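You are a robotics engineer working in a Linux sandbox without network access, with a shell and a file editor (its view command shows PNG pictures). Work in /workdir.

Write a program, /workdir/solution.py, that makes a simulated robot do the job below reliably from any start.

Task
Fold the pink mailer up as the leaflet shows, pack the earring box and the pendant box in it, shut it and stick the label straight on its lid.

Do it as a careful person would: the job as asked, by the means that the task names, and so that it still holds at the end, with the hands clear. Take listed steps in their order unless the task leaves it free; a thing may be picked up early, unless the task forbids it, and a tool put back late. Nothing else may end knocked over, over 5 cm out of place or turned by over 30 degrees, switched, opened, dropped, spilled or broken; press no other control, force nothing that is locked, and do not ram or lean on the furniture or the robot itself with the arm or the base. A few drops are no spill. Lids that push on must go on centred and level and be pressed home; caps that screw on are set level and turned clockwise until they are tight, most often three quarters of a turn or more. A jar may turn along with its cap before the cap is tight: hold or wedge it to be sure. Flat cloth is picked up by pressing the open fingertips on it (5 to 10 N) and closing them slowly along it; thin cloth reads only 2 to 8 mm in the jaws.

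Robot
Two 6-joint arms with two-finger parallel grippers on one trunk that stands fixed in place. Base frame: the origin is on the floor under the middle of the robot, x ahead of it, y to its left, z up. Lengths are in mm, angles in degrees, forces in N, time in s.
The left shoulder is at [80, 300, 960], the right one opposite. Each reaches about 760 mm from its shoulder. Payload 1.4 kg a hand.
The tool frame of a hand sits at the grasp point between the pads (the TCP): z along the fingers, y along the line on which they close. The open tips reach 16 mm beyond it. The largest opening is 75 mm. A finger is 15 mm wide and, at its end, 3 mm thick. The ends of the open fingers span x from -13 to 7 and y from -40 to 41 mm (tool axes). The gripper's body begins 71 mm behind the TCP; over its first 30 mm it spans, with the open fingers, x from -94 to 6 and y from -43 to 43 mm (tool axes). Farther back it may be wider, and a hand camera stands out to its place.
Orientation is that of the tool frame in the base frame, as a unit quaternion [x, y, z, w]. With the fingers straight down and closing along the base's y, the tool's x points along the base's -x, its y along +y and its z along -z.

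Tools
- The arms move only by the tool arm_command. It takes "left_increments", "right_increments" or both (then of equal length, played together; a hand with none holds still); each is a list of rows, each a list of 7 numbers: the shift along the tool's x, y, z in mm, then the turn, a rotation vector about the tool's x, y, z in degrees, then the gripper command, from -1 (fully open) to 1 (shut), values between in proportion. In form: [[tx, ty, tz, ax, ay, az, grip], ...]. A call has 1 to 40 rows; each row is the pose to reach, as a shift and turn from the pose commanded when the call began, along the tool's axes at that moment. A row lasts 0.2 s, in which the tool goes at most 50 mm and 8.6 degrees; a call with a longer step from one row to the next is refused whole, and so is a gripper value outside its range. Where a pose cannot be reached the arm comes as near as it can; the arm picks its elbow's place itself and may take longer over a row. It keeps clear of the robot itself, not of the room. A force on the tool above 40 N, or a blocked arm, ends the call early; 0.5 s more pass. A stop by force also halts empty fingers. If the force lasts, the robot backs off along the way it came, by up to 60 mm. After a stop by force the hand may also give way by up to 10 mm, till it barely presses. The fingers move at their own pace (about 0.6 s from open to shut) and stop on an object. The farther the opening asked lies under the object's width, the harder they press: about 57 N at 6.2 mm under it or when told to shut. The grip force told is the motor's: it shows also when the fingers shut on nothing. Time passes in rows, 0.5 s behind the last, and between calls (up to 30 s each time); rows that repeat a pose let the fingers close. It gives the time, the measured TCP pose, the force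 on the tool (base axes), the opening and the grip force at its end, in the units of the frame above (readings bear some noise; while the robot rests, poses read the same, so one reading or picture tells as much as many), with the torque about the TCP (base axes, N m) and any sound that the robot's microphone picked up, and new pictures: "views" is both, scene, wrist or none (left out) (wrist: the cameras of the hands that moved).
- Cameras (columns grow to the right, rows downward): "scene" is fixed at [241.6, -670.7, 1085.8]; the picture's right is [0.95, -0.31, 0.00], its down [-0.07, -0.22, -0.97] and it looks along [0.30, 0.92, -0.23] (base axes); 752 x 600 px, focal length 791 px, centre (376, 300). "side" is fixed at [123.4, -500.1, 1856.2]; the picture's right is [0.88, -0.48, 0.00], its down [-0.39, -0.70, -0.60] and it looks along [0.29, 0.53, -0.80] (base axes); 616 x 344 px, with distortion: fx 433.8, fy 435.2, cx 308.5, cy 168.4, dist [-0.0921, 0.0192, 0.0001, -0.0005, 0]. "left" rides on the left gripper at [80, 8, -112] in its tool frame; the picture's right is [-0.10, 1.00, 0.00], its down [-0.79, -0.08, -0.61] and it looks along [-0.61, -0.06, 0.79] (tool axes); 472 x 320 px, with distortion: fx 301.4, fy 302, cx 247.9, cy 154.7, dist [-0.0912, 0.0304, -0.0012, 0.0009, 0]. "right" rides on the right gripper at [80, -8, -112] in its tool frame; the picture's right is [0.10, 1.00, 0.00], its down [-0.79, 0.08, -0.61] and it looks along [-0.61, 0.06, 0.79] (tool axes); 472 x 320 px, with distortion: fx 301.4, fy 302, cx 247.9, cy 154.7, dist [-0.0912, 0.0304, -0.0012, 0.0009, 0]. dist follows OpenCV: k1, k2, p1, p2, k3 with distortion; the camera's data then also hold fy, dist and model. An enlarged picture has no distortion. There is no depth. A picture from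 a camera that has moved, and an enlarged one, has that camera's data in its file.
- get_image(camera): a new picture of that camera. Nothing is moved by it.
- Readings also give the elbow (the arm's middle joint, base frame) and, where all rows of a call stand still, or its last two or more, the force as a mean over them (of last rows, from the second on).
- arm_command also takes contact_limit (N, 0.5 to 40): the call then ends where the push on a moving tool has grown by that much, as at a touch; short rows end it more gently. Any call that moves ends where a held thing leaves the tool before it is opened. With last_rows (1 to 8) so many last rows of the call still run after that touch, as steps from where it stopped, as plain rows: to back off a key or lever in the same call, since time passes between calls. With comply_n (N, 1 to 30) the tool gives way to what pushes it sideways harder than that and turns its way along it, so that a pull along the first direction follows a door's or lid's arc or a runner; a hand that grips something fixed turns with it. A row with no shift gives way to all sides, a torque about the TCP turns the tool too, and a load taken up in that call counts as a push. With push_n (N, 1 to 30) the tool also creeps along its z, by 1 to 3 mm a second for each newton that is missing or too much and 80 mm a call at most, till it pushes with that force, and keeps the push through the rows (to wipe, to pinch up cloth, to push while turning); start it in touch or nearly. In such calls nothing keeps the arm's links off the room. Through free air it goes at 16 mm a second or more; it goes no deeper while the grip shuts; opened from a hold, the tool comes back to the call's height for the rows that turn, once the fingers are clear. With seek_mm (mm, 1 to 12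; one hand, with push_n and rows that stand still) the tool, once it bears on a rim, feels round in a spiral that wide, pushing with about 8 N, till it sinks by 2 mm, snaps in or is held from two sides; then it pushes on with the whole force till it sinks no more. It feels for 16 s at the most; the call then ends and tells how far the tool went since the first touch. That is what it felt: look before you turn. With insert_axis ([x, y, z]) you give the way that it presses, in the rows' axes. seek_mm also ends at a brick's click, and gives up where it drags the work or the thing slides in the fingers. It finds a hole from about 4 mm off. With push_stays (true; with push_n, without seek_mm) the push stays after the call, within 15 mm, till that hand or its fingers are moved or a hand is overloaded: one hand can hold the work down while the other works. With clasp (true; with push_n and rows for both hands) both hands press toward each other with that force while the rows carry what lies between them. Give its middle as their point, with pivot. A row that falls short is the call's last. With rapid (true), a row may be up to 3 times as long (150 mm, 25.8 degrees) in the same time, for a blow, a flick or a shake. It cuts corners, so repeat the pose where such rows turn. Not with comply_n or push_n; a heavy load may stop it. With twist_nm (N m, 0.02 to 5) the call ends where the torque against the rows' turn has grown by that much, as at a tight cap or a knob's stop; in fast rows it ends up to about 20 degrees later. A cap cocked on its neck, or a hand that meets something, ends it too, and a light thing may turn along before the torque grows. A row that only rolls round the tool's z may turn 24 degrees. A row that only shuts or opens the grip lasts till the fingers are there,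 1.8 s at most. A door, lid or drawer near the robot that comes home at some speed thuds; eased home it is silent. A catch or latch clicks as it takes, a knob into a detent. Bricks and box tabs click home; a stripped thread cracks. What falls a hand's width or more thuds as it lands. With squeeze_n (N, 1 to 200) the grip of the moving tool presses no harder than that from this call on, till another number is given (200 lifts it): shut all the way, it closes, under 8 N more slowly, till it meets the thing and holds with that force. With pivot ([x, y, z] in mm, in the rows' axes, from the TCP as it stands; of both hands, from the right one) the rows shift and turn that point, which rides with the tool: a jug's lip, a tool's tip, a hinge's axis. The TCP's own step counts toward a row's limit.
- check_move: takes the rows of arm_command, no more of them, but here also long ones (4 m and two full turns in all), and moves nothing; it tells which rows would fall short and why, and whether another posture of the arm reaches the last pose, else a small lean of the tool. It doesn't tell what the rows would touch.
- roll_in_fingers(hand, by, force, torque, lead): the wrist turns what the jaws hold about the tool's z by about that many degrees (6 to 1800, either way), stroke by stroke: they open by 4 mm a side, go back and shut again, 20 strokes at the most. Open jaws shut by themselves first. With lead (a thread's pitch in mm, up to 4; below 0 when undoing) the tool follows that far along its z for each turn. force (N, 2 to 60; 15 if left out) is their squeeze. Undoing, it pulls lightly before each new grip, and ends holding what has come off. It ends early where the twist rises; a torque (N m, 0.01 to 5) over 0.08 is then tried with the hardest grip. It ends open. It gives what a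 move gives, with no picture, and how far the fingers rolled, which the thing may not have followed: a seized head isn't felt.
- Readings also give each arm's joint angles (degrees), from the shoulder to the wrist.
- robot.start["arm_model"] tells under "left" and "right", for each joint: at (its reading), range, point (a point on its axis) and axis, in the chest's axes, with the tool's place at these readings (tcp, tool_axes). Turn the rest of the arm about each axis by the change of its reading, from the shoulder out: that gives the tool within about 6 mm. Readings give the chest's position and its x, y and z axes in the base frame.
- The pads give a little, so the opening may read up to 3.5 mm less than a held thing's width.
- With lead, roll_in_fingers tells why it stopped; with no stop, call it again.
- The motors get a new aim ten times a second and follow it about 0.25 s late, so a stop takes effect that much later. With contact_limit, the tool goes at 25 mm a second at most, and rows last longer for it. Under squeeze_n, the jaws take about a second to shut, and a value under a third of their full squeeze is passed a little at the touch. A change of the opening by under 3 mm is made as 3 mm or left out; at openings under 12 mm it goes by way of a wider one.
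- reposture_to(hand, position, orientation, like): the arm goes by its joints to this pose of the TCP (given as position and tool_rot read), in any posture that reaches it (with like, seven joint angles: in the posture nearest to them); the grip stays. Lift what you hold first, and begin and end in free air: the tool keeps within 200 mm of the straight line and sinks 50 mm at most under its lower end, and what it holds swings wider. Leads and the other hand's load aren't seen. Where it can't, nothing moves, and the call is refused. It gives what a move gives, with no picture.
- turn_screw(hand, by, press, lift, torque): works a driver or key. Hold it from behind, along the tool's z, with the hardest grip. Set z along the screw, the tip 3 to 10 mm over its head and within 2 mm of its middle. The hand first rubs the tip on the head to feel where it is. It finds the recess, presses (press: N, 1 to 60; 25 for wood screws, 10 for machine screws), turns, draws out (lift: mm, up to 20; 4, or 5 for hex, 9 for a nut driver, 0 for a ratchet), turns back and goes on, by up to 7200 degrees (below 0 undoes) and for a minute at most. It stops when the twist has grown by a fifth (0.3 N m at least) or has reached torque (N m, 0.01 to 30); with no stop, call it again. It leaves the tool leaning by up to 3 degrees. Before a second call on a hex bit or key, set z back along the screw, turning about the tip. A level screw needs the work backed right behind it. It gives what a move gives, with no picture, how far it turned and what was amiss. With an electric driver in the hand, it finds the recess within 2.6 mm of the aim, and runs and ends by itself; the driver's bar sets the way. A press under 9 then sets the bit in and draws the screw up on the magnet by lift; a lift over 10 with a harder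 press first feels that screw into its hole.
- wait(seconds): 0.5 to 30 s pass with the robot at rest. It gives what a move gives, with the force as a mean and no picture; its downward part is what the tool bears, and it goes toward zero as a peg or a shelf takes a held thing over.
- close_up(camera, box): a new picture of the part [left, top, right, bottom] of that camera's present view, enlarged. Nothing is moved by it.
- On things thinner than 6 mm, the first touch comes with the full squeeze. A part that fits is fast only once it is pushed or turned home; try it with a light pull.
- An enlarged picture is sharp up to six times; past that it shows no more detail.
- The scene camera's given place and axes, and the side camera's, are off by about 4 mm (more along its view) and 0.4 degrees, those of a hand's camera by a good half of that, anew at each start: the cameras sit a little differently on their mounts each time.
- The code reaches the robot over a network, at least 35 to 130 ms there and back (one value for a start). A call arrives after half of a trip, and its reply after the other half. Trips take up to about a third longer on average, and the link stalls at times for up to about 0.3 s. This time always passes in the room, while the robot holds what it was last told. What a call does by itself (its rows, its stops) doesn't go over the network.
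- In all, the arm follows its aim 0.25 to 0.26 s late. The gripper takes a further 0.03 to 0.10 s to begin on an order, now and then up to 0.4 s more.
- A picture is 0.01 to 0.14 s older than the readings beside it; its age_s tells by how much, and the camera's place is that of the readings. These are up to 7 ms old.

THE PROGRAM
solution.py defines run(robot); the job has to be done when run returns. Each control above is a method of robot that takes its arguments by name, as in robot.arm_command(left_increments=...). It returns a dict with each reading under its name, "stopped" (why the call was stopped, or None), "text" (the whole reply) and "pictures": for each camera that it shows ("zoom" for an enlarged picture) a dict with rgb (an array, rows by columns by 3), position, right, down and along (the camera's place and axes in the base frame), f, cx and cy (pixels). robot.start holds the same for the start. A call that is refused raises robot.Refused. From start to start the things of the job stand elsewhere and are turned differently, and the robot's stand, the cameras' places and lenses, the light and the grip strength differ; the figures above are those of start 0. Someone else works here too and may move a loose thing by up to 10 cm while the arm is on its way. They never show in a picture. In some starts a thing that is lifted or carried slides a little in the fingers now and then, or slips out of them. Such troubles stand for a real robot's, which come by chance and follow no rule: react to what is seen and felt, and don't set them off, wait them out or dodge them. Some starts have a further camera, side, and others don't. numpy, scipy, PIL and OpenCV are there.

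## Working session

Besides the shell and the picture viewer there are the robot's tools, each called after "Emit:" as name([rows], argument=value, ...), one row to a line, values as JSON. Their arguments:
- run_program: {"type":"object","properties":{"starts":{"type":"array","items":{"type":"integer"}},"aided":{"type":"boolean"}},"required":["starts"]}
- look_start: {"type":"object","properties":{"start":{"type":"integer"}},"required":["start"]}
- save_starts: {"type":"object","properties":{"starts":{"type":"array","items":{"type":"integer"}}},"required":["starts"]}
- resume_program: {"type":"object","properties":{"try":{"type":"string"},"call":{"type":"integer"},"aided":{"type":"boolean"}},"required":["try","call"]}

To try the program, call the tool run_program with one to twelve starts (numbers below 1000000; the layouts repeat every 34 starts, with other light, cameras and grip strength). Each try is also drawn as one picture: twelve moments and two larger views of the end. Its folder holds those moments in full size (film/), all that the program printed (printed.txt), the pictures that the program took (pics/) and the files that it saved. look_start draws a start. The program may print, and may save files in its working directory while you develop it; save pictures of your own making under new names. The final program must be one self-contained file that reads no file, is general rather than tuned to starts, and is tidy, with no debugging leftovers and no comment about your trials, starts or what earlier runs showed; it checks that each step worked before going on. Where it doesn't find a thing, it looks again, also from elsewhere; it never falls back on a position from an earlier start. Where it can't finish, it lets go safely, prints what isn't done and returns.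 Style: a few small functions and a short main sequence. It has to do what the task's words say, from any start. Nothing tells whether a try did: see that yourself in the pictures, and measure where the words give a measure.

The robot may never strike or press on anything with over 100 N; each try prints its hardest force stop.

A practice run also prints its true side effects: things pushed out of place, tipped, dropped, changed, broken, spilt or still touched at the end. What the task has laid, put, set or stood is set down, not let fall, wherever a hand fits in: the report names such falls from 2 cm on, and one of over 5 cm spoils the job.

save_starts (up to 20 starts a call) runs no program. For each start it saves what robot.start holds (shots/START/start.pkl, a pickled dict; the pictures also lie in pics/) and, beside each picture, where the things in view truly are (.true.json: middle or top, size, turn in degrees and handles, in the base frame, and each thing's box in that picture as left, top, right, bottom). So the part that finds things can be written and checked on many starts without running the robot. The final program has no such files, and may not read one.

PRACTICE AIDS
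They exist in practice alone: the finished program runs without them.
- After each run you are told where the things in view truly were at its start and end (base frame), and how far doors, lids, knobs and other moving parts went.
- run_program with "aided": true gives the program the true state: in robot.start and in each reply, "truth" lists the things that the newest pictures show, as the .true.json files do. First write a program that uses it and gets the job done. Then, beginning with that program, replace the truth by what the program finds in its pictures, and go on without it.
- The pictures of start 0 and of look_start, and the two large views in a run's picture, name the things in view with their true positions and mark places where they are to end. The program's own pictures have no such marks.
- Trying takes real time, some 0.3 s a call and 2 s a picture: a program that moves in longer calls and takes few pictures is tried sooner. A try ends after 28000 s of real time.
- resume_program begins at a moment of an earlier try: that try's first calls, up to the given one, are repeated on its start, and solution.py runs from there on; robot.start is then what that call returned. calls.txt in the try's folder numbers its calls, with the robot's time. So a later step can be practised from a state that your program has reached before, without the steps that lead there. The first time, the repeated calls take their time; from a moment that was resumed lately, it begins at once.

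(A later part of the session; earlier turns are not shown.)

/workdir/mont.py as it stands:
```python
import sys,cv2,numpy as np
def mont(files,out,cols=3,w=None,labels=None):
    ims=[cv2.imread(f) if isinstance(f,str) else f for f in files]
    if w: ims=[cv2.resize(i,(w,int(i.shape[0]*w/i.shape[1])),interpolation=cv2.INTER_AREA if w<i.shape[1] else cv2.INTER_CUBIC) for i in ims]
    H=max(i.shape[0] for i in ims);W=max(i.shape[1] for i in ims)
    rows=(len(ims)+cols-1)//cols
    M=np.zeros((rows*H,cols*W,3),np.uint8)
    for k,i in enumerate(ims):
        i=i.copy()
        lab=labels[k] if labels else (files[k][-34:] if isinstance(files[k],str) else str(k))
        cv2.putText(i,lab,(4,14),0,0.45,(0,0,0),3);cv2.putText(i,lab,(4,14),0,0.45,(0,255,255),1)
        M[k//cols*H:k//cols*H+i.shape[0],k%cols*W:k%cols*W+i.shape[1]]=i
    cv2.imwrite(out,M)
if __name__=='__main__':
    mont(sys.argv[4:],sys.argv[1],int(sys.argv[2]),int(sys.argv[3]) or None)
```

View /workdir/v/a.jpg

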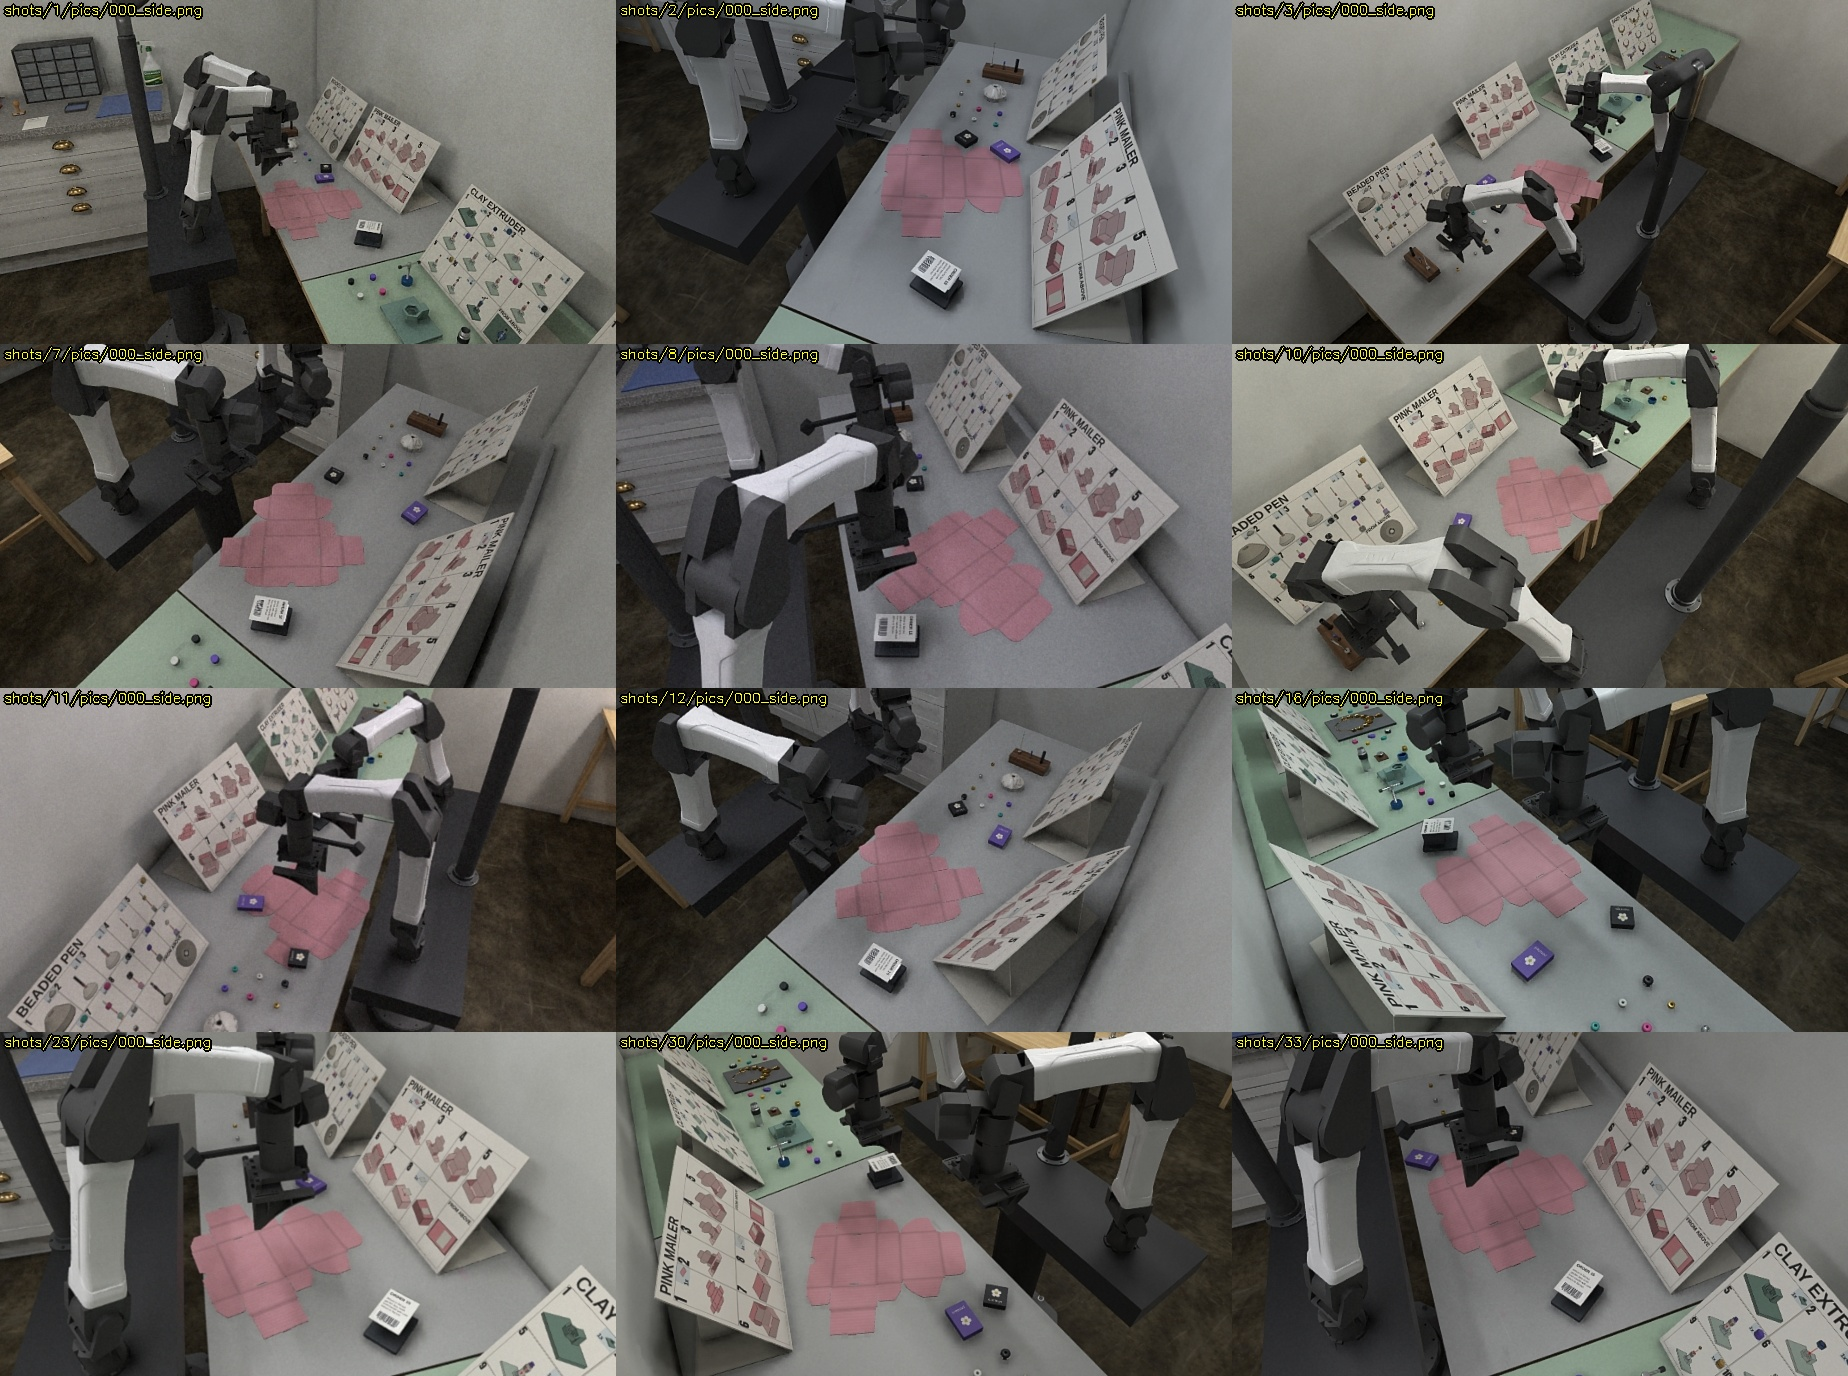

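```bash
cd /workdir; cat > solution.py <<'E'
import numpy as np, json
def run(robot):
    for t in robot.start.get('truth',[]): print(t)
    r=robot.close_up(camera='side',box=[345,35,505,195])
    print(r.keys()); print(r['text'])
    robot.close_up(camera='scene',box=[520,165,660,305])
    robot.close_up(camera='scene',box=[612,175,752,315])
    robot.close_up(camera='scene',box=[490,250,630,390])
    robot.close_up(camera='scene',box=[590,290,730,430])
    robot.close_up(camera='scene',box=[520,440,680,590])
    robot.close_up(camera='scene',box=[210,350,450,540])
    robot.close_up(camera='scene',box=[0,0,340,340])
    r=robot.arm_command(right_increments=[[0,-40*i,-5*i,0,0,0,1] for i in range(1,7)],views='both')
    print(r['text'])
    for t in r.get('truth',[]): print(t)
    robot.close_up(camera='side',box=[260,130,430,280])
    print(dir(robot))
E
```

```text
(no output)
```

Emit:
run_program(starts=[0], aided=true)

```text
start 0: the program ran to its end; ended at 3 s after 10 calls; force stops 0; side effects: none; picture: runs/003_start0/film.png
truly, at the start (base frame, mm): pink mailer middle [469.0, 100.0, 741.0], turned -128.0 degrees; earring box middle [446.0, 298.0, 749.0], turned 168.0 degrees; pink mailer inside top [473.0, 98.0, 742.0], turned -128.0 degrees; pendant box middle [551.0, 358.0, 749.0], turned -48.0 degrees; label middle [582.0, -185.0, 802.0], turned -103.0 degrees; pink mailer right inner wall middle [363.0, -35.0, 741.0], turned to -0.0 degrees (shut 90.0, open 0.0); pink mailer right wall top middle [382.0, -11.0, 741.0], turned to -0.0 degrees (shut 90.0, open 0.0); pink mailer left front ear middle [470.0, 228.0, 741.0], turned to -0.0 degrees (shut 90.0, open 0.0); pink mailer right front ear middle [346.0, 70.0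, 741.0], turned to -0.0 degrees (shut 90.0, open 0.0); pink mailer right outer wall middle [401.0, 14.0, 741.0], turned to -0.0 degrees (shut 90.0, open 0.0); pink mailer front wall middle [407.0, 150.0, 741.0], turned to 0.0 degrees (shut 90.0, open 0.0); pink mailer right back ear middle [468.0, -27.0, 741.0], turned to 0.0 degrees (shut 90.0, open 0.0); daisy clay bead middle [485.0, 470.0, 748.0], turned -90.0 degrees; pink mailer left outer wall middle [538.0, 187.0, 741.0], turned to -0.0 degrees (shut 90.0, open 0.0); pink mailer left wall top middle [557.0, 211.0, 741.0], turned to -0.0 degrees (shut 90.0, open 0.0); pink mailer left inner wall middle [576.0, 235.0, 741.0], turned to -0.0 degrees (shut 90.0, open 0.0)
truly, at the end (base frame, mm): pink mailer middle [469.0, 100.0, 741.0], turned -128.0 degrees; earring box middle [446.0, 298.0, 749.0], turned 168.0 degrees; pink mailer inside top [473.0, 98.0, 742.0], turned -128.0 degrees; pendant box middle [551.0, 358.0, 749.0], turned -48.0 degrees; label middle [582.0, -185.0, 802.0], turned -103.0 degrees; pink mailer left front ear middle [470.0, 228.0, 741.0], turned to -0.0 degrees (shut 90.0, open 0.0); pink mailer front wall middle [407.0, 150.0, 741.0], turned to 0.0 degrees (shut 90.0, open 0.0); daisy clay bead middle [485.0, 470.0, 748.0], turned -90.0 degrees; pink mailer left outer wall middle [538.0, 187.0, 741.0], turned to -0.0 degrees (shut 90.0, open 0.0); pink mailer left wall top middle [557.0, 211.0, 741.0], turned to -0.0 degrees (shut 90.0, open 0.0); pink mailer left inner wall middle [576.0, 235.0, 741.0], turned to -0.0 degrees (shut 90.0, open 0.0); black clay slug middle [485.0, -320.0, 747.0], turned -90.0 degrees; pink mailer right front ear middle [346.0, 70.0, 741.0], turned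 to -0.0 degrees (shut 90.0, open 0.0); white clay slug middle [485.0, -385.0, 747.0], turned -90.0 degrees; white clay bead middle [555.0, 470.0, 745.0], turned -90.0 degrees; brass spacer bead middle [485.0, 530.0, 744.0], turned -90.0 degrees
truly, parts that move: pink mailer right inner wall turns from 90 (shut) to 0 (open) degrees: -0 at the start, -0 to -0 on the way, -0 at the end; pink mailer right wall top turns from 90 (shut) to 0 (open) degrees: -0 at the start, -0 to -0 on the way, -0 at the end; pink mailer left front ear turns from 90 (shut) to 0 (open) degrees: -0 at the start, -0 to -0 on the way, -0 at the end; pink mailer right front ear turns from 90 (shut) to 0 (open) degrees: -0 at the start, -0 to -0 on the way, -0 at the end; pink mailer right outer wall turns from 90 (shut) to 0 (open) degrees: -0 at the start, -0 to -0 on the way, -0 at the end; pink mailer front wall turns from 90 (shut) to 0 (open) degrees: 0 at the start, 0 to 0 on the way, 0 at the end; pink mailer right back ear turns from 90 (shut) to 0 (open) degrees: 0 at the start, 0 to 0 on the way, 0 at the end; pink mailer left outer wall turns from 90 (shut) to 0 (open) degrees: -0 at the start, -0 to -0 on the way, -0 at the end
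, 'size': [60.0, 80.0, 0.0], 'yaw': -103.0, 'tilt': 0, 'foot_top_z': [802.0, 803.0]}
{'name': 'pink mailer left front ear', 'centre': [470.0, 228.0, 741.0], 'handles': [[484.0, 239.0, 741.0]], 'moves': 'turns', 'axis': [0.78, -0.62, 0.0], 'pivot': [455.0, 212.0, 741.0], 'now': -0.0, 'shut_open': [90.0, 0.0]}
{'name': 'pink mailer front wall', 'centre': [407.0, 150.0, 741.0], 'moves': 'turns', 'axis': [0.62, 0.78, 0.0], 'pivot': [429.0, 132.0, 741.0], 'now': 0.0, 'shut_open': [90.0, 0.0]}
{'name': 'daisy clay bead', 'centre': [485.0, 470.0, 748.0], 'size': [18.0, 18.0, 16.0], 'yaw': -90.0, 'tilt': 0, 'foot_top_z': [740.0, 756.0]}
{'name': 'pink mailer left outer wall', 'centre': [538.0, 187.0, 741.0], 'moves': 'turns', 'axis': [0.78, -0.62, 0.0], 'pivot': [519.0, 164.0, 741.0], 'now': -0.0, 'shut_open': [90.0, 0.0]}
{'name': 'pink mailer left wall top', 'centre': [557.0, 211.0, 741.0], 'moves': 'turns', 'axis': [0.78, -0.62, 0.0], 'pivot': [555.0, 209.0, 741.0], 'now': -0.0, 'shut_open': [90.0, 0.0]}
{'name': 'black clay slug', 'centre': [485.0, -320.0, 747.0], 'size': [19.0, 19.0, 15.0], 'yaw': -90.0, 'tilt': 0, 'foot_top_z': [740.0, 755.0]}
{'name': 'pink mailer left inner wall', 'centre': [576.0, 235.0, 741.0], 'handles': [[589.0, 252.0, 741.0]], 'moves': 'turns', 'axis': [0.78, -0.62, 0.0], 'pivot': [558.0, 213.0, 741.0], 'now': -0.0, 'shut_open': [90.0, 0.0]}
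{'name': 'pink mailer right front ear', 'centre': [346.0, 70.0, 741.0], 'handles': [[338.0, 54.0, 741.0]], 'moves': 'turns', 'axis': [-0.78, 0.62, 0.0], 'pivot': [358.0, 89.0, 741.0], 'now': -0.0, 'shut_open': [90.0, 0.0]}
{'name': 'white clay slug', 'centre': [485.0, -385.0, 747.0], 'size': [19.0, 19.0, 15.0], 'yaw': -90.0, 'tilt': 0, 'foot_top_z': [740.0, 755.0]}
{'name': 'white clay bead', 'centre': [555.0, 470.0, 745.0], 'size': [14.0, 14.0, 10.0], 'yaw': -90.0, 'tilt': 0, 'foot_top_z': [740.0, 750.0]}
{'name': 'brass spacer bead', 'centre': [485.0, 530.0, 744.0], 'size': [12.0, 12.0, 8.0], 'yaw': -90.0, 'tilt': 0, 'foot_top_z': [740.0, 748.0]}
['Refused', '__class__', '__delattr__', '__dict__', '__dir__', '__doc__', '__eq__', '__firstlineno__', '__format__', '__ge__', '__getattr__', '__getattribute__', '__getstate__', '__gt__', '__hash__', '__init__', '__init_subclass__', '__le__', '__lt__', '__module__', '__ne__', '__new__', '__reduce__', '__reduce_ex__', '__repr__', '__setattr__', '__sizeof__', '__static_attributes__', '__str__', '__subclasshook__', '__weakref__', '_answer', '_n', 'start']
```

```bash
cd /workdir; ls -R runs/003_start0; cat runs/003_start0/calls.txt; grep -v "^{" runs/003_start0/printed.txt | head -60; python3 -c "
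import cv2,glob
for f in sorted(glob.glob('runs/003_start0/pics/*.png')): print(f,cv2.imread(f).shape)"
```

```text
runs/003_start0:
calls.txt
film
film.png
pics
printed.txt
solution.py

runs/003_start0/film:
00_0s.png
01_0s.png
02_0s.png
03_3s.png
04_3s.png
05_3s.png
06_3s.png
07_3s.png
08_3s.png
09_3s.png
10_3s.png
11_3s.png

runs/003_start0/pics:
000_left.json
000_left.png
000_right.json
000_right.png
000_scene.json
000_scene.png
000_side.json
000_side.png
001_zoom.json
001_zoom.png
002_zoom.json
002_zoom.png
003_zoom.json
003_zoom.png
004_zoom.json
004_zoom.png
005_zoom.json
005_zoom.png
006_zoom.json
006_zoom.png
007_zoom.json
007_zoom.png
008_zoom.json
008_zoom.png
009_right.json
009_right.png
009_scene.json
009_scene.png
010_zoom.json
010_zoom.png
1 0.1 s close_up
2 0.2 s close_up
3 0.3 s close_up
4 0.4 s close_up
5 0.6 s close_up
6 0.7 s close_up
7 0.8 s close_up
8 0.9 s close_up
9 2.7 s arm_command
10 2.9 s close_up
dict_keys(['stopped', 'text', '2.12 times; it has an f, cx and cy of its own', 'truth', 'pictures'])
2.12 times; it has an f, cx and cy of its own
time_s: 2.7
left_position: [353.2, 305.2, 949.3]
left_tool_rot: [0.008, 1.0, 0.005, 0.0]
left_wrist_force: [0.0, 0.3, -0.4]
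left_torque: [-0.02, -0.01, 0.03]
left_width: 75.1
left_grip_force: 0.2
left_joint angles: [-0.5, 14.6, 0.0, 95.1, 70.4, 90.6, -1.4]
left_elbow: [146.1, 301.1, 1214.8]
right_position: [276.2, -288.7, 977.4]
right_tool_rot: [0.012, 1.0, -0.004, 0.007]
right_wrist_force: [3.0, 0.7, 1.5]
right_torque: [0.05, -0.04, -0.07]
right_width: 0.0
right_grip_force: 43.7
right_joint angles: [2.5, -3.2, 0.0, 108.2, 74.3, 90.4, 4.0]
right_elbow: [65.1, -300.2, 1223.8]
right joints allow a turn about the tool's z of: [120.0, -130.0]
chest position: [0.0, -0.3, 960.1]
chest axes: [[1.0, 0.0, 0.0], [0.0, 1.0, 0.0], [0.0, 0.0, 1.0]]
['Refused', '__class__', '__delattr__', '__dict__', '__dir__', '__doc__', '__eq__', '__firstlineno__', '__format__', '__ge__', '__getattr__', '__getattribute__', '__getstate__', '__gt__', '__hash__', '__init__', '__init_subclass__', '__le__', '__lt__', '__module__', '__ne__', '__new__', '__reduce__', '__reduce_ex__', '__repr__', '__setattr__', '__sizeof__', '__static_attributes__', '__str__', '__subclasshook__', '__weakref__', '_answer', '_n', 'start']
runs/003_start0/pics/000_left.png (320, 472, 3)
runs/003_start0/pics/000_right.png (320, 472, 3)
runs/003_start0/pics/000_scene.png (600, 752, 3)
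runs/003_start0/pics/000_side.png (344, 616, 3)
runs/003_start0/pics/001_zoom.png (346, 616, 3)
runs/003_start0/pics/002_zoom.png (600, 752, 3)
runs/003_start0/pics/003_zoom.png (600, 752, 3)
runs/003_start0/pics/004_zoom.png (600, 752, 3)
runs/003_start0/pics/005_zoom.png (600, 752, 3)
runs/003_start0/pics/006_zoom.png (600, 752, 3)
runs/003_start0/pics/007_zoom.png (600, 752, 3)
runs/003_start0/pics/008_zoom.png (600, 752, 3)
runs/003_start0/pics/009_right.png (320, 472, 3)
runs/003_start0/pics/009_scene.png (600, 752, 3)
runs/003_start0/pics/010_zoom.png (346, 616, 3)
```

```bash
cd /workdir; P=runs/003_start0/pics; python3 mont.py v/a.jpg 2 0 $P/00{2,3,4,5}_zoom.png;  python3 mont.py v/b.jpg 2 752 $P/00{6,7,8}_zoom.png $P/001_zoom.png
```

```text
(no output)
```

View /workdir/v/a.jpg

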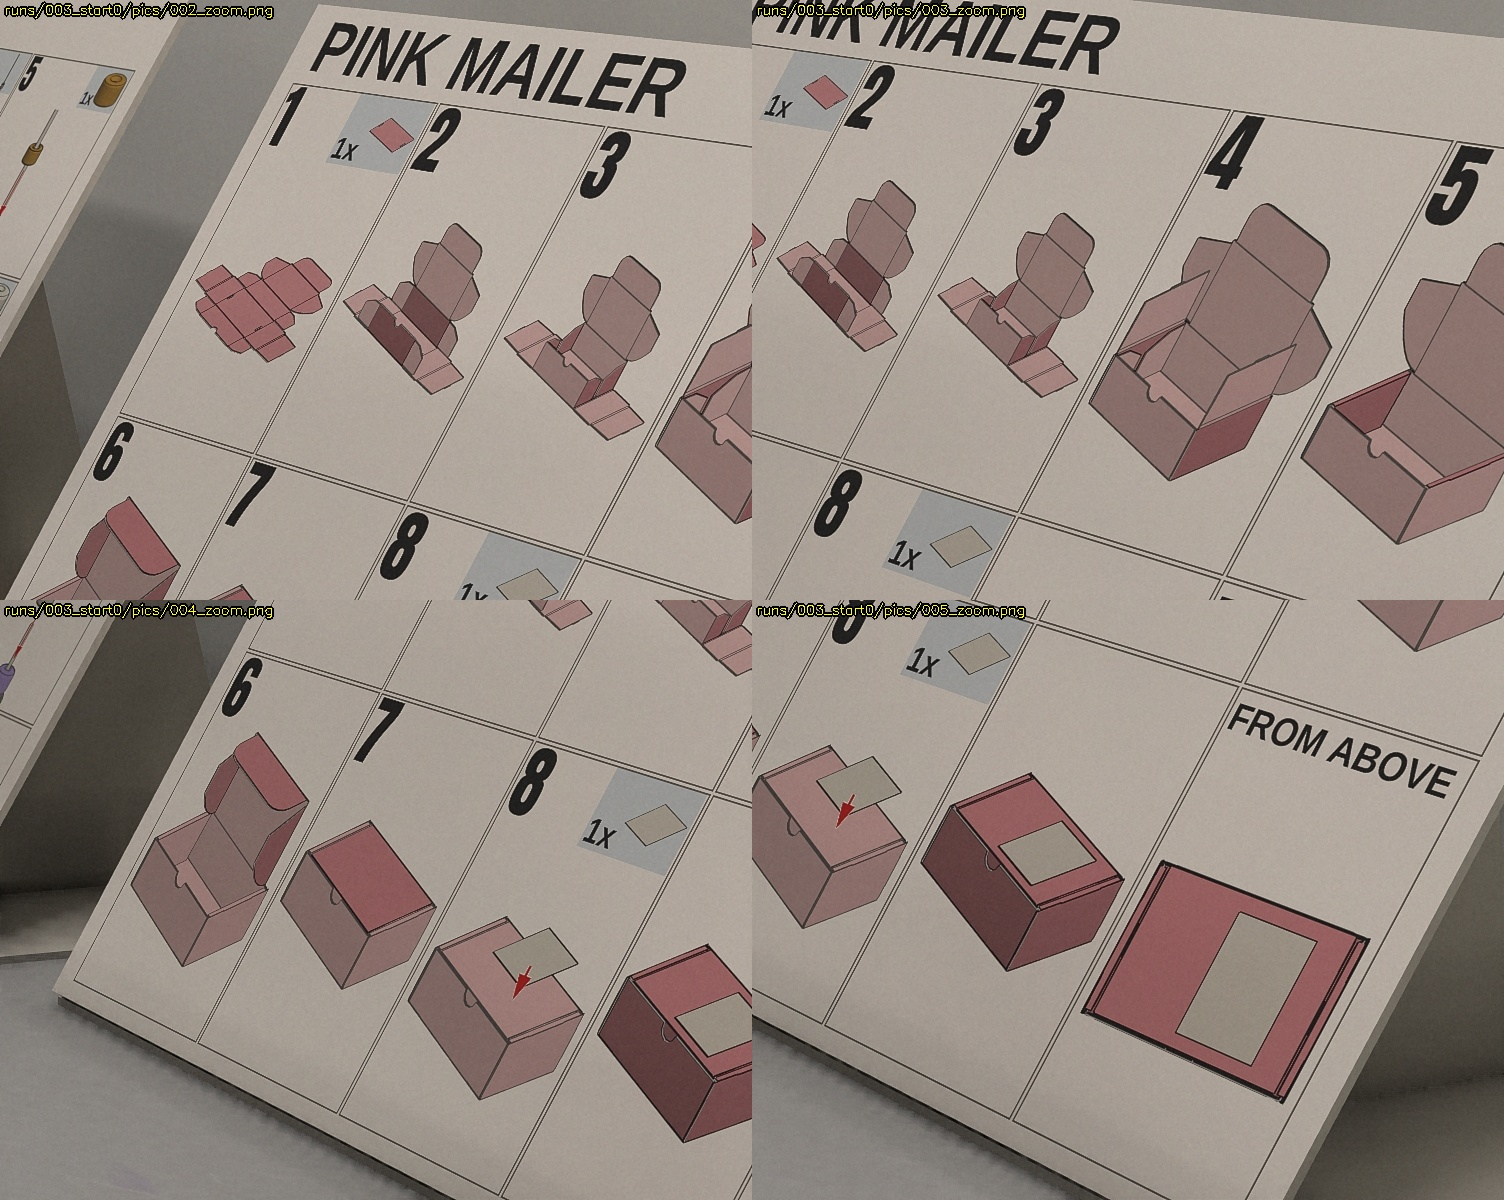

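View /workdir/v/b.jpg

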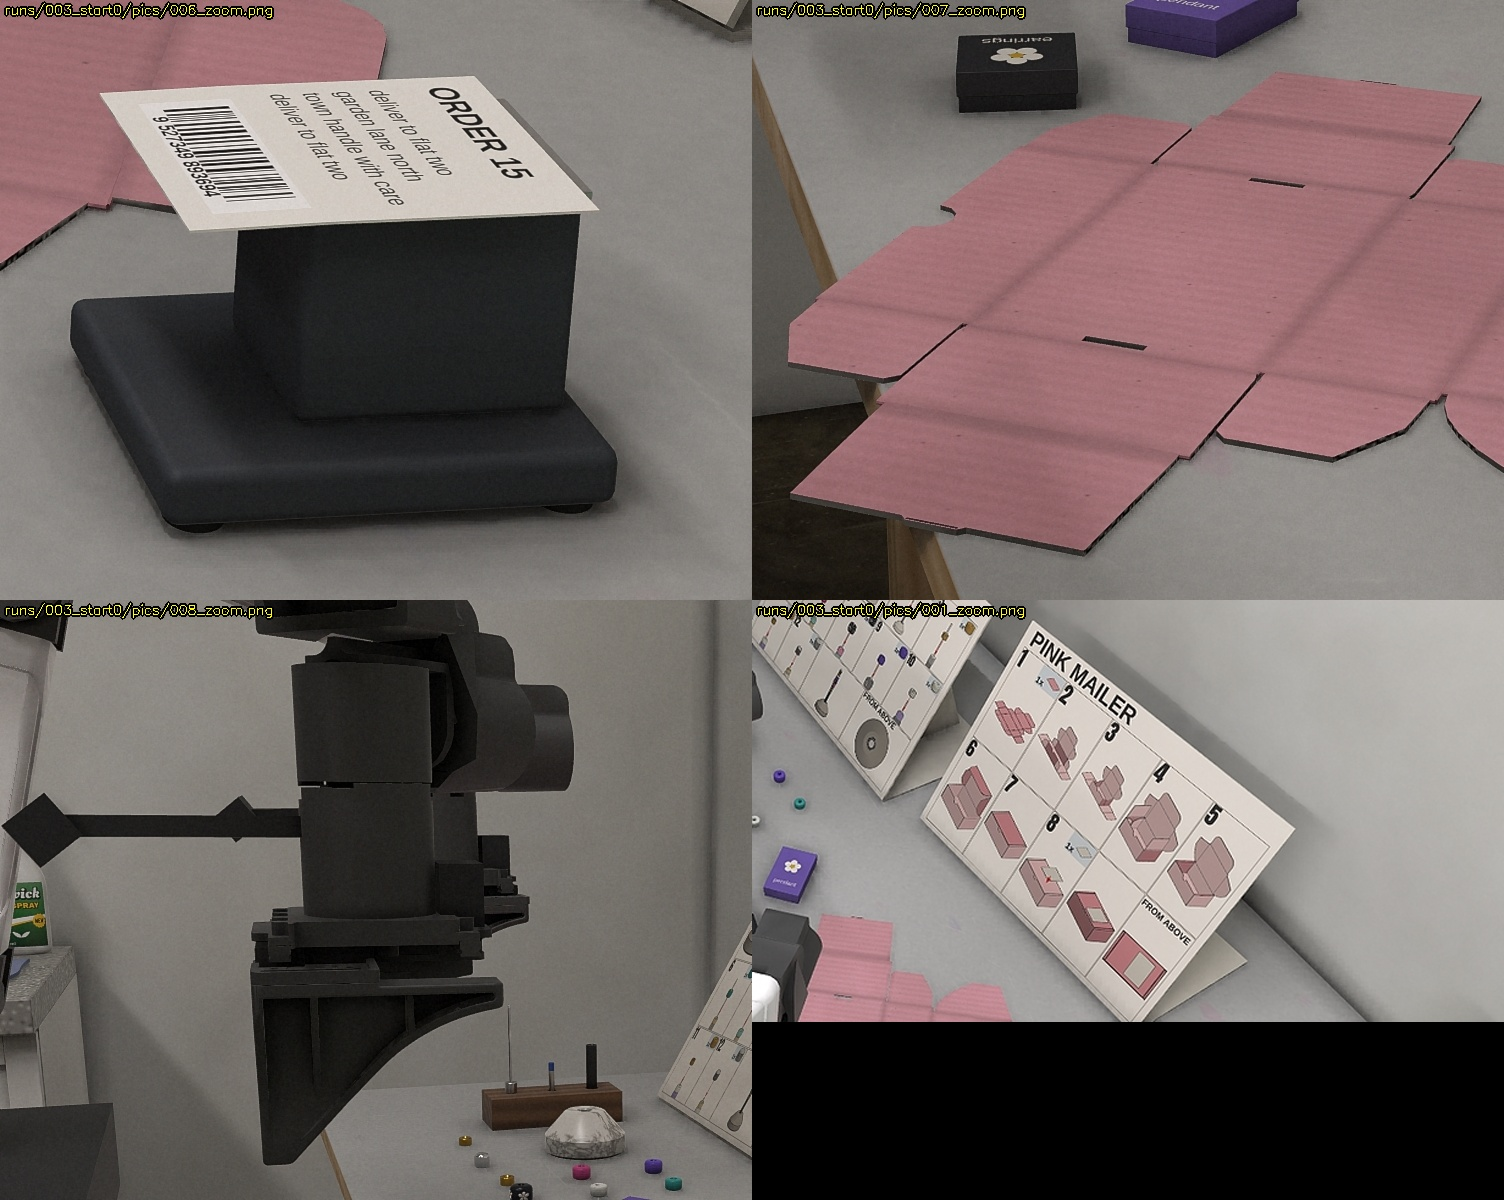

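```bash
cd /workdir; pip list 2>/dev/null | head -40; which gcc g++ cc; cat > geo0.py <<'E'
import json,glob,pickle,numpy as np,collections
D=collections.defaultdict(list)
for i in range(34):
    T={}
    for f in glob.glob(f'shots/{i}/pics/*.true.json'):
        for t in json.load(open(f))['things']: T[t['name']]=t
    m=T['pink mailer'];c=np.array(m['centre']);a=np.radians(m['yaw'])
    R=np.array([[np.cos(a),np.sin(a),0],[-np.sin(a),np.cos(a),0],[0,0,1]])
    for n,t in T.items():
        if 'pivot' in t:
            D[n].append(np.r_[(R@(t['pivot']-c))[:2],(R@(t['centre']-c))[:2],(R@t['axis'])[:2],(R@(t['handles'][0]-c))[:2] if 'handles' in t else [0,0],t['now'],t['shut_open']])
    oth=[(n,t['centre'][:2],t['yaw']) for n,t in T.items() if n in('daisy clay bead','black clay slug','label stand')]
    print(i,oth)
    if 'label stand' in T: print('    ',T['label stand'],T['label'])
np.set_printoptions(precision=1,suppress=True,linewidth=200)
for n,v in sorted(D.items()): print(n[12:],len(v),np.mean(v,0))
E
python3 geo0.py
```

```text
0 [('daisy clay bead', [485.0, 470.0], -90.0)]
1 []
2 [('daisy clay bead', [385.0, 270.0], -90.0)]
3 []
4 []
5 []
6 []
7 []
8 [('label stand', [325.0, -62.0], -106.0), ('daisy clay bead', [385.0, 470.0], -90.0)]
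     {'name': 'label stand', 'centre': [325.0, -62.0, 771.0], 'size': [70.0, 90.0, 62.0], 'yaw': -106.0, 'tilt': 0, 'foot_top_z': [740.0, 802.0]} {'name': 'label', 'centre': [323.0, -62.0, 802.0], 'size': [60.0, 80.0, 0.0], 'yaw': -106.0, 'tilt': 0, 'foot_top_z': [802.0, 803.0]}
9 [('black clay slug', [435.0, -420.0], -90.0), ('daisy clay bead', [435.0, 370.0], -90.0)]
10 [('label stand', [456.0, -340.0], -111.0)]
     {'name': 'label stand', 'centre': [456.0, -340.0, 771.0], 'size': [70.0, 90.0, 62.0], 'yaw': -111.0, 'tilt': 0, 'foot_top_z': [740.0, 802.0]} {'name': 'label', 'centre': [454.0, -340.0, 802.0], 'size': [60.0, 80.0, 0.0], 'yaw': -111.0, 'tilt': 0, 'foot_top_z': [802.0, 803.0]}
11 []
12 []
13 [('daisy clay bead', [385.0, 370.0], -90.0)]
14 [('label stand', [586.0, -319.0], -128.0)]
     {'name': 'label stand', 'centre': [586.0, -319.0, 771.0], 'size': [70.0, 90.0, 62.0], 'yaw': -128.0, 'tilt': 0, 'foot_top_z': [740.0, 802.0], 'box': [3, 178, 53, 238]} {'name': 'label', 'centre': [584.0, -318.0, 802.0], 'size': [60.0, 80.0, 0.0], 'yaw': -128.0, 'tilt': 0, 'foot_top_z': [802.0, 803.0], 'box': [-3, 204, 34, 239]}
15 [('daisy clay bead', [385.0, 420.0], -90.0)]
16 [('label stand', [463.0, -242.0], -122.0)]
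     {'name': 'label stand', 'centre': [463.0, -242.0, 771.0], 'size': [70.0, 90.0, 62.0], 'yaw': -122.0, 'tilt': 0, 'foot_top_z': [740.0, 802.0], 'box': [-4, 128, 49, 210]} {'name': 'label', 'centre': [462.0, -241.0, 802.0], 'size': [60.0, 80.0, 0.0], 'yaw': -122.0, 'tilt': 0, 'foot_top_z': [802.0, 803.0], 'box': [-4, 166, 21, 211]}
17 []
18 [('label stand', [507.0, -230.0], -72.0)]
     {'name': 'label stand', 'centre': [507.0, -230.0, 771.0], 'size': [70.0, 90.0, 62.0], 'yaw': -72.0, 'tilt': 0, 'foot_top_z': [740.0, 802.0], 'box': [-4, 140, 63, 207]} {'name': 'label', 'centre': [506.0, -230.0, 802.0], 'size': [60.0, 80.0, 0.0], 'yaw': -72.0, 'tilt': 0, 'foot_top_z': [802.0, 803.0], 'box': [-4, 164, 42, 207]}
19 [('daisy clay bead', [385.0, 270.0], -90.0)]
20 [('daisy clay bead', [485.0, 270.0], -90.0)]
21 []
22 []
23 []
24 [('daisy clay bead', [335.0, 320.0], -90.0)]
25 [('daisy clay bead', [485.0, 370.0], -90.0)]
26 []
27 []
28 [('daisy clay bead', [385.0, 270.0], -90.0)]
29 [('daisy clay bead', [535.0, 420.0], -90.0)]
30 [('label stand', [317.0, -289.0], -97.0)]
     {'name': 'label stand', 'centre': [317.0, -289.0, 771.0], 'size': [70.0, 90.0, 62.0], 'yaw': -97.0, 'tilt': 0, 'foot_top_z': [740.0, 802.0]} {'name': 'label', 'centre': [315.0, -288.0, 802.0], 'size': [60.0, 80.0, 0.0], 'yaw': -97.0, 'tilt': 0, 'foot_top_z': [802.0, 803.0]}
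31 []
32 [('daisy clay bead', [435.0, 420.0], -90.0)]
33 []
back wall 10 [ 0.2 51.1  0.  80.1  1.   0.   0.   0.   0.  90.   0. ]
front wall 27 [ -0.  -51.   -0.  -79.6  -1.   -0.    0.    0.    0.   90.    0. ]
left back ear 18 [ -78.4   80.4 -100.6   78.4   -0.     1.  -117.5   74.5    0.    90.     0. ]
left front ear 27 [ -78.5  -80.5 -100.6  -78.2   -0.     1.  -117.5  -74.6    0.    90.     0. ]
left inner wall 24 [-143.6    0.  -172.     0.    -0.     1.  -193.     0.1    0.    90.     0. ]
left lid wing 9 [ -72.4  158.2  -93.8  160.1    0.     1.  -114.3  170.2    0.    90.     0. ]
left outer wall 26 [ -80.9    0.2 -110.1   -0.    -0.     1.     0.     0.     0.    90.     0. ]
left wall top 27 [-138.8    0.1 -141.4   -0.1   -0.     1.     0.     0.     0.    90.     0. ]
lid 5 [  0.  109.4   0.1 159.2   1.   -0.    0.    0.    0.   90.    0. ]
right back ear 19 [ 78.3  80.7 100.5  78.3   0.   -1.  117.4  74.5   0.   90.    0. ]
right front ear 26 [ 78.3 -80.5 100.6 -78.3   0.   -1.  117.2 -74.5   0.   90.    0. ]
right inner wall 22 [143.5   0.2 171.9   0.2   0.   -1.  192.7   0.3   0.   90.    0. ]
right lid wing 9 [ 72.5 158.5  93.8 160.3   0.   -1.  114.6 170.4   0.   90.    0. ]
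right outer wall 26 [ 80.8   0.1 109.9  -0.1   0.   -1.    0.    0.    0.   90.    0. ]
right wall top 26 [138.9   0.  141.1  -0.    0.   -1.    0.    0.    0.   90.    0. ]
tuck flap 5 [  0.2 209.    0.  234.5   1.   -0.    0.4 253.    0.   90.    0. ]which: no gcc in (/usr/local/sbin:/usr/local/bin:/usr/sbin:/usr/bin:/sbin:/bin)
which: no g++ in (/usr/local/sbin:/usr/local/bin:/usr/sbin:/usr/bin:/sbin:/bin)
which: no cc in (/usr/local/sbin:/usr/local/bin:/usr/sbin:/usr/bin:/sbin:/bin)
```

```bash
cd /workdir; python3 -c "
import pkgutil;print([m.name for m in pkgutil.iter_modules() if 'site-packages' in str(m.module_finder)])"; mkdir -p src; cat > src/base0.py <<'E'
import numpy as np, pickle, time
from scipy.spatial.transform import Rotation as Rot
np.set_printoptions(precision=1,suppress=True,linewidth=200)
HANDS=('left','right')
def pose(p,R):
    T=np.eye(4);T[:3,:3]=R;T[:3,3]=p;return T
def rot(axis,deg):
    a=np.array(axis,float);return Rot.from_rotvec(a/np.linalg.norm(a)*np.radians(deg)).as_matrix()
DOWN=np.diag([-1.,1,-1])
def ori(yaw,pitch=0,roll=0):
    # pitch>0: fingers point along heading yaw
    return rot([0,0,1],yaw)@rot([0,1,0],-pitch)@DOWN@rot([0,0,1],roll)
def between(A,B,t):
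    return pose(A[:3,3]*(1-t)+B[:3,3]*t,A[:3,:3]@Rot.from_rotvec(Rot.from_matrix(A[:3,:3].T@B[:3,:3]).as_rotvec()*t).as_matrix())
class Bot:
    def __init__(s,robot):
        s.r=robot;s.last=robot.start;s.log=[]
        s.cmd={h:s.read(h) for h in HANDS}
        s.grip={h:1-2*min(75,s.last[h+'_width'])/75 for h in HANDS}
        s.truth={}
        s.note(robot.start)
    def note(s,r):
        for t in r.get('truth',[]): s.truth[t['name'].replace('pink mailer ','')]=t
        s.log.append(dict(r,cmd=dict(s.cmd)))
    def read(s,h):
        return pose(s.last[h+'_position'],Rot.from_quat(s.last[h+'_tool_rot']).as_matrix())
    def go(s,left=None,right=None,step=30,hold=0,**kw):
        paths={h:(p if isinstance(p,list) else [p]) for h,p in (('left',left),('right',right)) if p is not None}
        rows={h:[] for h in paths};cur={h:s.cmd[h] for h in paths}
        for k in range(max(map(len,paths.values()))):
            nxt={h:p[min(k,len(p)-1)] for h,p in paths.items()}
            n=max(max(np.linalg.norm(nxt[h][:3,3]-cur[h][:3,3])/step,np.degrees(Rot.from_matrix(cur[h][:3,:3].T@nxt[h][:3,:3]).magnitude())/8) for h in paths)
            n=max(1,int(np.ceil(n)))
            for h in paths: rows[h]+=[between(cur[h],nxt[h],(i+1)/n) for i in range(n)]
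            cur=nxt
        for h in paths: rows[h]+=[cur[h]]*hold
        N=len(rows[h]);views=kw.pop('views',None)
        for a in range(0,N,40):
            args=dict(kw)
            if views and a+40>=N: args['views']=views
            for h in paths:
                I=np.linalg.inv(s.cmd[h])
                args[h+'_increments']=[[*map(float,(I@T)[:3,3]),*map(float,Rot.from_matrix((I@T)[:3,:3]).as_rotvec(degrees=True)),float(s.grip[h])] for T in rows[h][a:a+40]]
            s.last=s.r.arm_command(**args)
            for h in paths: s.cmd[h]=rows[h][min(N,a+40)-1]
            if s.last['stopped']:
                print('STOP',s.last['stopped'])
                for h in paths: s.cmd[h]=s.read(h)
            s.note(s.last)
            if s.last['stopped']: break
        return s.last
    def save(s):
        pickle.dump(s.log,open('log.pkl','wb'))
E
cat > e1.py <<'E'
def run(robot):
    b=Bot(robot)
    rng=np.random.default_rng(1)
    c=np.array(b.truth['pink mailer']['centre'])
    home={'left':pose([250,330,950],ori(0)),'right':pose([250,-330,950],ori(0))}
    b.go(**home)
    for cam in ('scene','side'):
        p=robot.start['pictures'][cam];d=c+[60,0,0]-p['position'];z=d@p['along']
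        u,v=p['cx']+p['f']*d@p['right']/z,p['cy']+p['f']*d@p['down']/z;w=230*p['f']/z
        b.note(robot.close_up(camera=cam,box=[int(u-w),int(v-w*.6),int(u+w),int(v+w*.6)]))
    for h,sg in (('left',-1),('right',1)):
        for k in range(24):
            for tries in range(50):
                R=ori(sg*rng.uniform(-10,100),rng.uniform(-10,50),0)
                R=R@rot([0,0,1],rng.uniform(-110,110))
                look=R@[-.61,0,.79]
                if look[2]>-.45: continue
                cam=c+[rng.uniform(0,60),rng.uniform(-40,40),0]-(R@[-.45,0,.89])*rng.uniform(220,320)
                p=cam-R@[80,0,-112]
                if p[2]<830: continue
                T=pose(p,R);D=np.linalg.inv(b.cmd[h])@T
                r=robot.check_move(**{h+'_increments':[[*D[:3,3],*Rot.from_matrix(D[:3,:3]).as_rotvec(degrees=True),-1]]})
                if k<3: print(r['text'])
                if 'short' not in r['text'] or 'no row' in r['text'].lower(): break
            r=b.go(**{h:T},views='wrist',hold=1)
            print(h,p,b.read(h)[:3,3]-p,Rot.from_matrix(b.read(h)[:3,:3]@R.T).as_rotvec(degrees=True),r[h+'_joint angles'],r[h+'_wrist_force'])
        b.go(**{h:home[h]})
    b.save()
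E
cat src/base0.py e1.py > solution.py
```

```text
['OpenGL', 'PIL', 'absl', 'etils', 'fsspec', 'glfw', 'importlib_resources', 'mujoco', 'numpy', 'scipy', 'typing_extensions', 'zipp']
```

Emit:
run_program(starts=[9], aided=true)

```text
start 9: the program ran to its end; ended at 141 s after 115 calls; force stops 0; side effects: none; picture: runs/004_start9/film.png
truly, at the start (base frame, mm): pink mailer middle [398.0, 17.0, 741.0], turned -76.0 degrees; earring box middle [448.0, 272.0, 749.0], turned 8.0 degrees; pink mailer inside top [402.0, 18.0, 742.0], turned -76.0 degrees; pendant box middle [369.0, 354.0, 749.0], turned 118.0 degrees; label middle [578.0, -217.0, 802.0], turned -81.0 degrees; black clay slug middle [435.0, -420.0, 747.0], turned -90.0 degrees; white clay slug middle [435.0, -485.0, 747.0], turned -90.0 degrees; pink mailer left inner wall middle [355.0, 183.0, 741.0], turned to -0.0 degrees (shut 90.0, open 0.0); pink mailer left front ear middle [297.0, 95.0, 741.0], turned to -0.0 degrees (shut 90.0, open 0.0); pink mailer left wall top middle [363.0, 154.0, 741.0], turned to -0.0 degrees (shut 90.0, open 0.0); pink mailer left outer wall middle [370.0, 124.0, 741.0], turned to -0.0 degrees (shut 90.0, open 0.0); purple clay slug middle [505.0, -425.0, 747.0], turned -90.0 degrees; pink clay slug middle [505.0, -490.0, 747.0], turned -90.0 degrees; pink mailer left back ear middle [449.0, 134.0, 741.0], turned to 0.0 degrees (shut 90.0, open 0.0); pink mailer front wall middle [321.0, -3.0, 741.0], turned to 0.0 degrees (shut 90.0, open 0.0); daisy clay bead middle [435.0, 370.0, 748.0], turned -90.0 degrees
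truly, at the end (base frame, mm): pink mailer middle [398.0, 17.0, 741.0], turned -76.0 degrees; earring box middle [448.0, 272.0, 749.0], turned 8.0 degrees; pink mailer inside top [402.0, 18.0, 742.0], turned -76.0 degrees; pendant box middle [369.0, 354.0, 749.0], turned 118.0 degrees; label middle [578.0, -217.0, 802.0], turned -81.0 degrees; pink mailer left inner wall middle [355.0, 183.0, 741.0], turned to -0.0 degrees (shut 90.0, open 0.0); daisy clay bead middle [435.0, 370.0, 748.0], turned -90.0 degrees; black clay slug middle [435.0, -420.0, 747.0], turned -90.0 degrees; brass spacer bead middle [435.0, 430.0, 744.0], turned -90.0 degrees; pink mailer left wall top middle [363.0, 154.0, 741.0], turned to -0.0 degrees (shut 90.0, open 0.0); white clay slug middle [435.0, -485.0, 747.0], turned -90.0 degrees; pen finial middle [425.0, 500.0, 747.0], turned -90.0 degrees; pink mailer left outer wall middle [370.0, 124.0, 741.0], turned to -0.0 degrees (shut 90.0, open 0.0); pink mailer left front ear middle [297.0, 95.0, 741.0], turned to -0.0 degrees (shut 90.0, open 0.0); pink mailer right front ear middle [347.0, -100.0, 741.0], turned to -0.0 degrees (shut 90.0, open 0.0); white clay bead middle [505.0, 370.0, 745.0], turned -90.0 degrees
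truly, parts that move: pink mailer left inner wall turns from 90 (shut) to 0 (open) degrees: -0 at the start, -0 to -0 on the way, -0 at the end; pink mailer left front ear turns from 90 (shut) to 0 (open) degrees: -0 at the start, -0 to -0 on the way, -0 at the end; pink mailer left wall top turns from 90 (shut) to 0 (open) degrees: -0 at the start, -0 to -0 on the way, -0 at the end; pink mailer left outer wall turns from 90 (shut) to 0 (open) degrees: -0 at the start, -0 to -0 on the way, -0 at the end; pink mailer left back ear turns from 90 (shut) to 0 (open) degrees: 0 at the start, 0 to 0 on the way, 0 at the end; pink mailer front wall turns from 90 (shut) to 0 (open) degrees: 0 at the start, 0 to 0 on the way, 0 at the end; pink mailer right front ear turns from 90 (shut) to 0 (open) degrees: -0 at the start, -0 to -0 on the way, -0 at the end; pink mailer back wall turns from 90 (shut) to 0 (open) degrees: -0 at the start, -0 to -0 on the way, -0 at the end
 -3.6 -5.7] [-1.1  1.6 -1.3] [22.3, 7.8, 0.0, 127.5, 21.5, 70.7, -109.9] [3.5, 1.6, -0.9]
right [377.5 -41.6 879.1] [-0.  -1.7  3.7] [ 0.7 -0.8  0.9] [37.1, 27.1, 0.0, 92.7, 43.9, 87.6, 8.3] [-4.5, -3.6, -1.5]
right [373.8   9.7 849. ] [ 0.1 -0.1  4.8] [ 1.  -0.2  1.1] [43.1, 37.2, 0.0, 83.1, 49.7, 98.7, 58.5] [-3.3, -4.2, 0.0]
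right [387.2 -12.1 833.5] [0.5 1.5 3.9] [ 0.2 -1.4 -0.4] [37.8, 57.1, 0.0, 53.4, 74.7, 89.8, 38.9] [-5.9, -4.7, -0.4]
right [316.4  19.3 874.9] [-3.2  0.6 -6.5] [-0.7  1.2  1.5] [50.1, 16.5, 0.0, 114.6, 28.5, 101.1, 93.8] [3.0, 2.7, 1.4]
right [402.6  -7.1 881.2] [-1.5  1.6  5.1] [ 0.4 -1.1 -0.5] [38.2, 56.1, 0.0, 43.3, 81.6, 91.6, 34.1] [-8.5, -5.5, -2.5]
right [376.8   3.5 869.1] [-3.6  0.5 -7.7] [-0.6  1.6 -0.5] [42.0, 47.5, 0.0, 64.2, 65.9, 91.7, 29.5] [5.4, 4.7, 0.2]
right [433.5 -50.3 841.2] [ 2.8  0.8 -7.1] [-0.8  0.5 -1.1] [32.8, 34.4, 0.0, 93.7, 40.9, 73.1, -98.1] [4.3, 3.6, -0.4]
right [351.2 -15.4 865.3] [-1.5  0.2 -2.1] [0.3 0.1 1.2] [46.1, 29.9, 0.0, 92.8, 44.0, 99.6, 22.9] [-3.0, -2.7, -0.7]
right [330.2 -23.2 895.6] [ -3.5  -2.9 -11.7] [-1.7  0.7  1.3] [44.4, 26.8, 0.0, 92.4, 52.8, 96.4, 39.6] [0.3, 0.1, -2.1]
right [379.4 -53.4 839.2] [ 4.7 -0.8  4.7] [-1.  -1.1 -0.7] [20.3, 33.8, 0.0, 103.2, 29.3, 54.6, 36.7] [0.3, 0.3, 1.6]
right [450.9  -1.1 858.4] [ -3.   -3.7 -12. ] [-0.8  1.8 -1.3] [41.7, 48.1, 0.0, 66.9, 61.9, 88.1, -102.4] [5.5, 4.4, -0.3]
right [475.6 -30.5 840.2] [  0.1  -8.5 -10.9] [-1.9  0.8 -1.1] [32.9, 47.4, 0.0, 71.4, 56.7, 78.1, -108.2] [4.9, 3.1, 0.0]
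right [333.4  -6.4 899.2] [ 1.4  0.2 -7.6] [-0.1  0.9  1.1] [44.7, 31.5, 0.0, 83.6, 57.6, 94.2, 38.7] [3.1, 1.7, -0.1]
right [347.4 -77.9 900.3] [-1.3  0.6 -5. ] [-0.2  1.1 -0.6] [51.7, 11.3, 0.0, 117.7, 31.9, 107.3, -60.8] [3.0, 4.4, 0.2]
right [388.3 -48.2 864.5] [-0.7 -2.   3.2] [-0.2 -1.3  0.8] [38.8, 35.1, 0.0, 83.3, 53.3, 86.7, -26.9] [-5.3, -3.6, 0.9]
right [367.2  18.8 875.9] [ 0.  -0.   5.7] [ 1.1 -0.1  0.9] [45.4, 45.0, 0.0, 63.5, 65.3, 93.2, 19.6] [-6.2, -5.5, -0.7]
right [405.2  -2.3 832.8] [-1.8 -0.3 -1.1] [ 0.4  0.9 -1.1] [47.3, 46.0, 0.0, 75.0, 49.9, 99.1, -33.6] [3.4, 2.4, 1.2]
right [386.5 -46.4 833. ] [-0.7 -3.6 -8.7] [-1.1  1.5 -0.9] [40.2, 19.2, 0.0, 145.7, -28.1, 83.1, -116.4] [1.7, 2.1, -3.2]
right [328.5 -49.7 858.8] [ 0.5 -1.1 -4.7] [-1.3 -0.2  0.6] [30.9, 14.1, 0.0, 124.9, 14.2, 71.5, 33.6] [3.9, 2.6, -0.8]
right [439.2 -73.7 880.2] [-2.4  0.   4. ] [ 0.9 -0.1 -1. ] [31.4, 28.3, 0.0, 91.1, 51.4, 76.9, -106.3] [-4.1, -2.5, -0.1]
```

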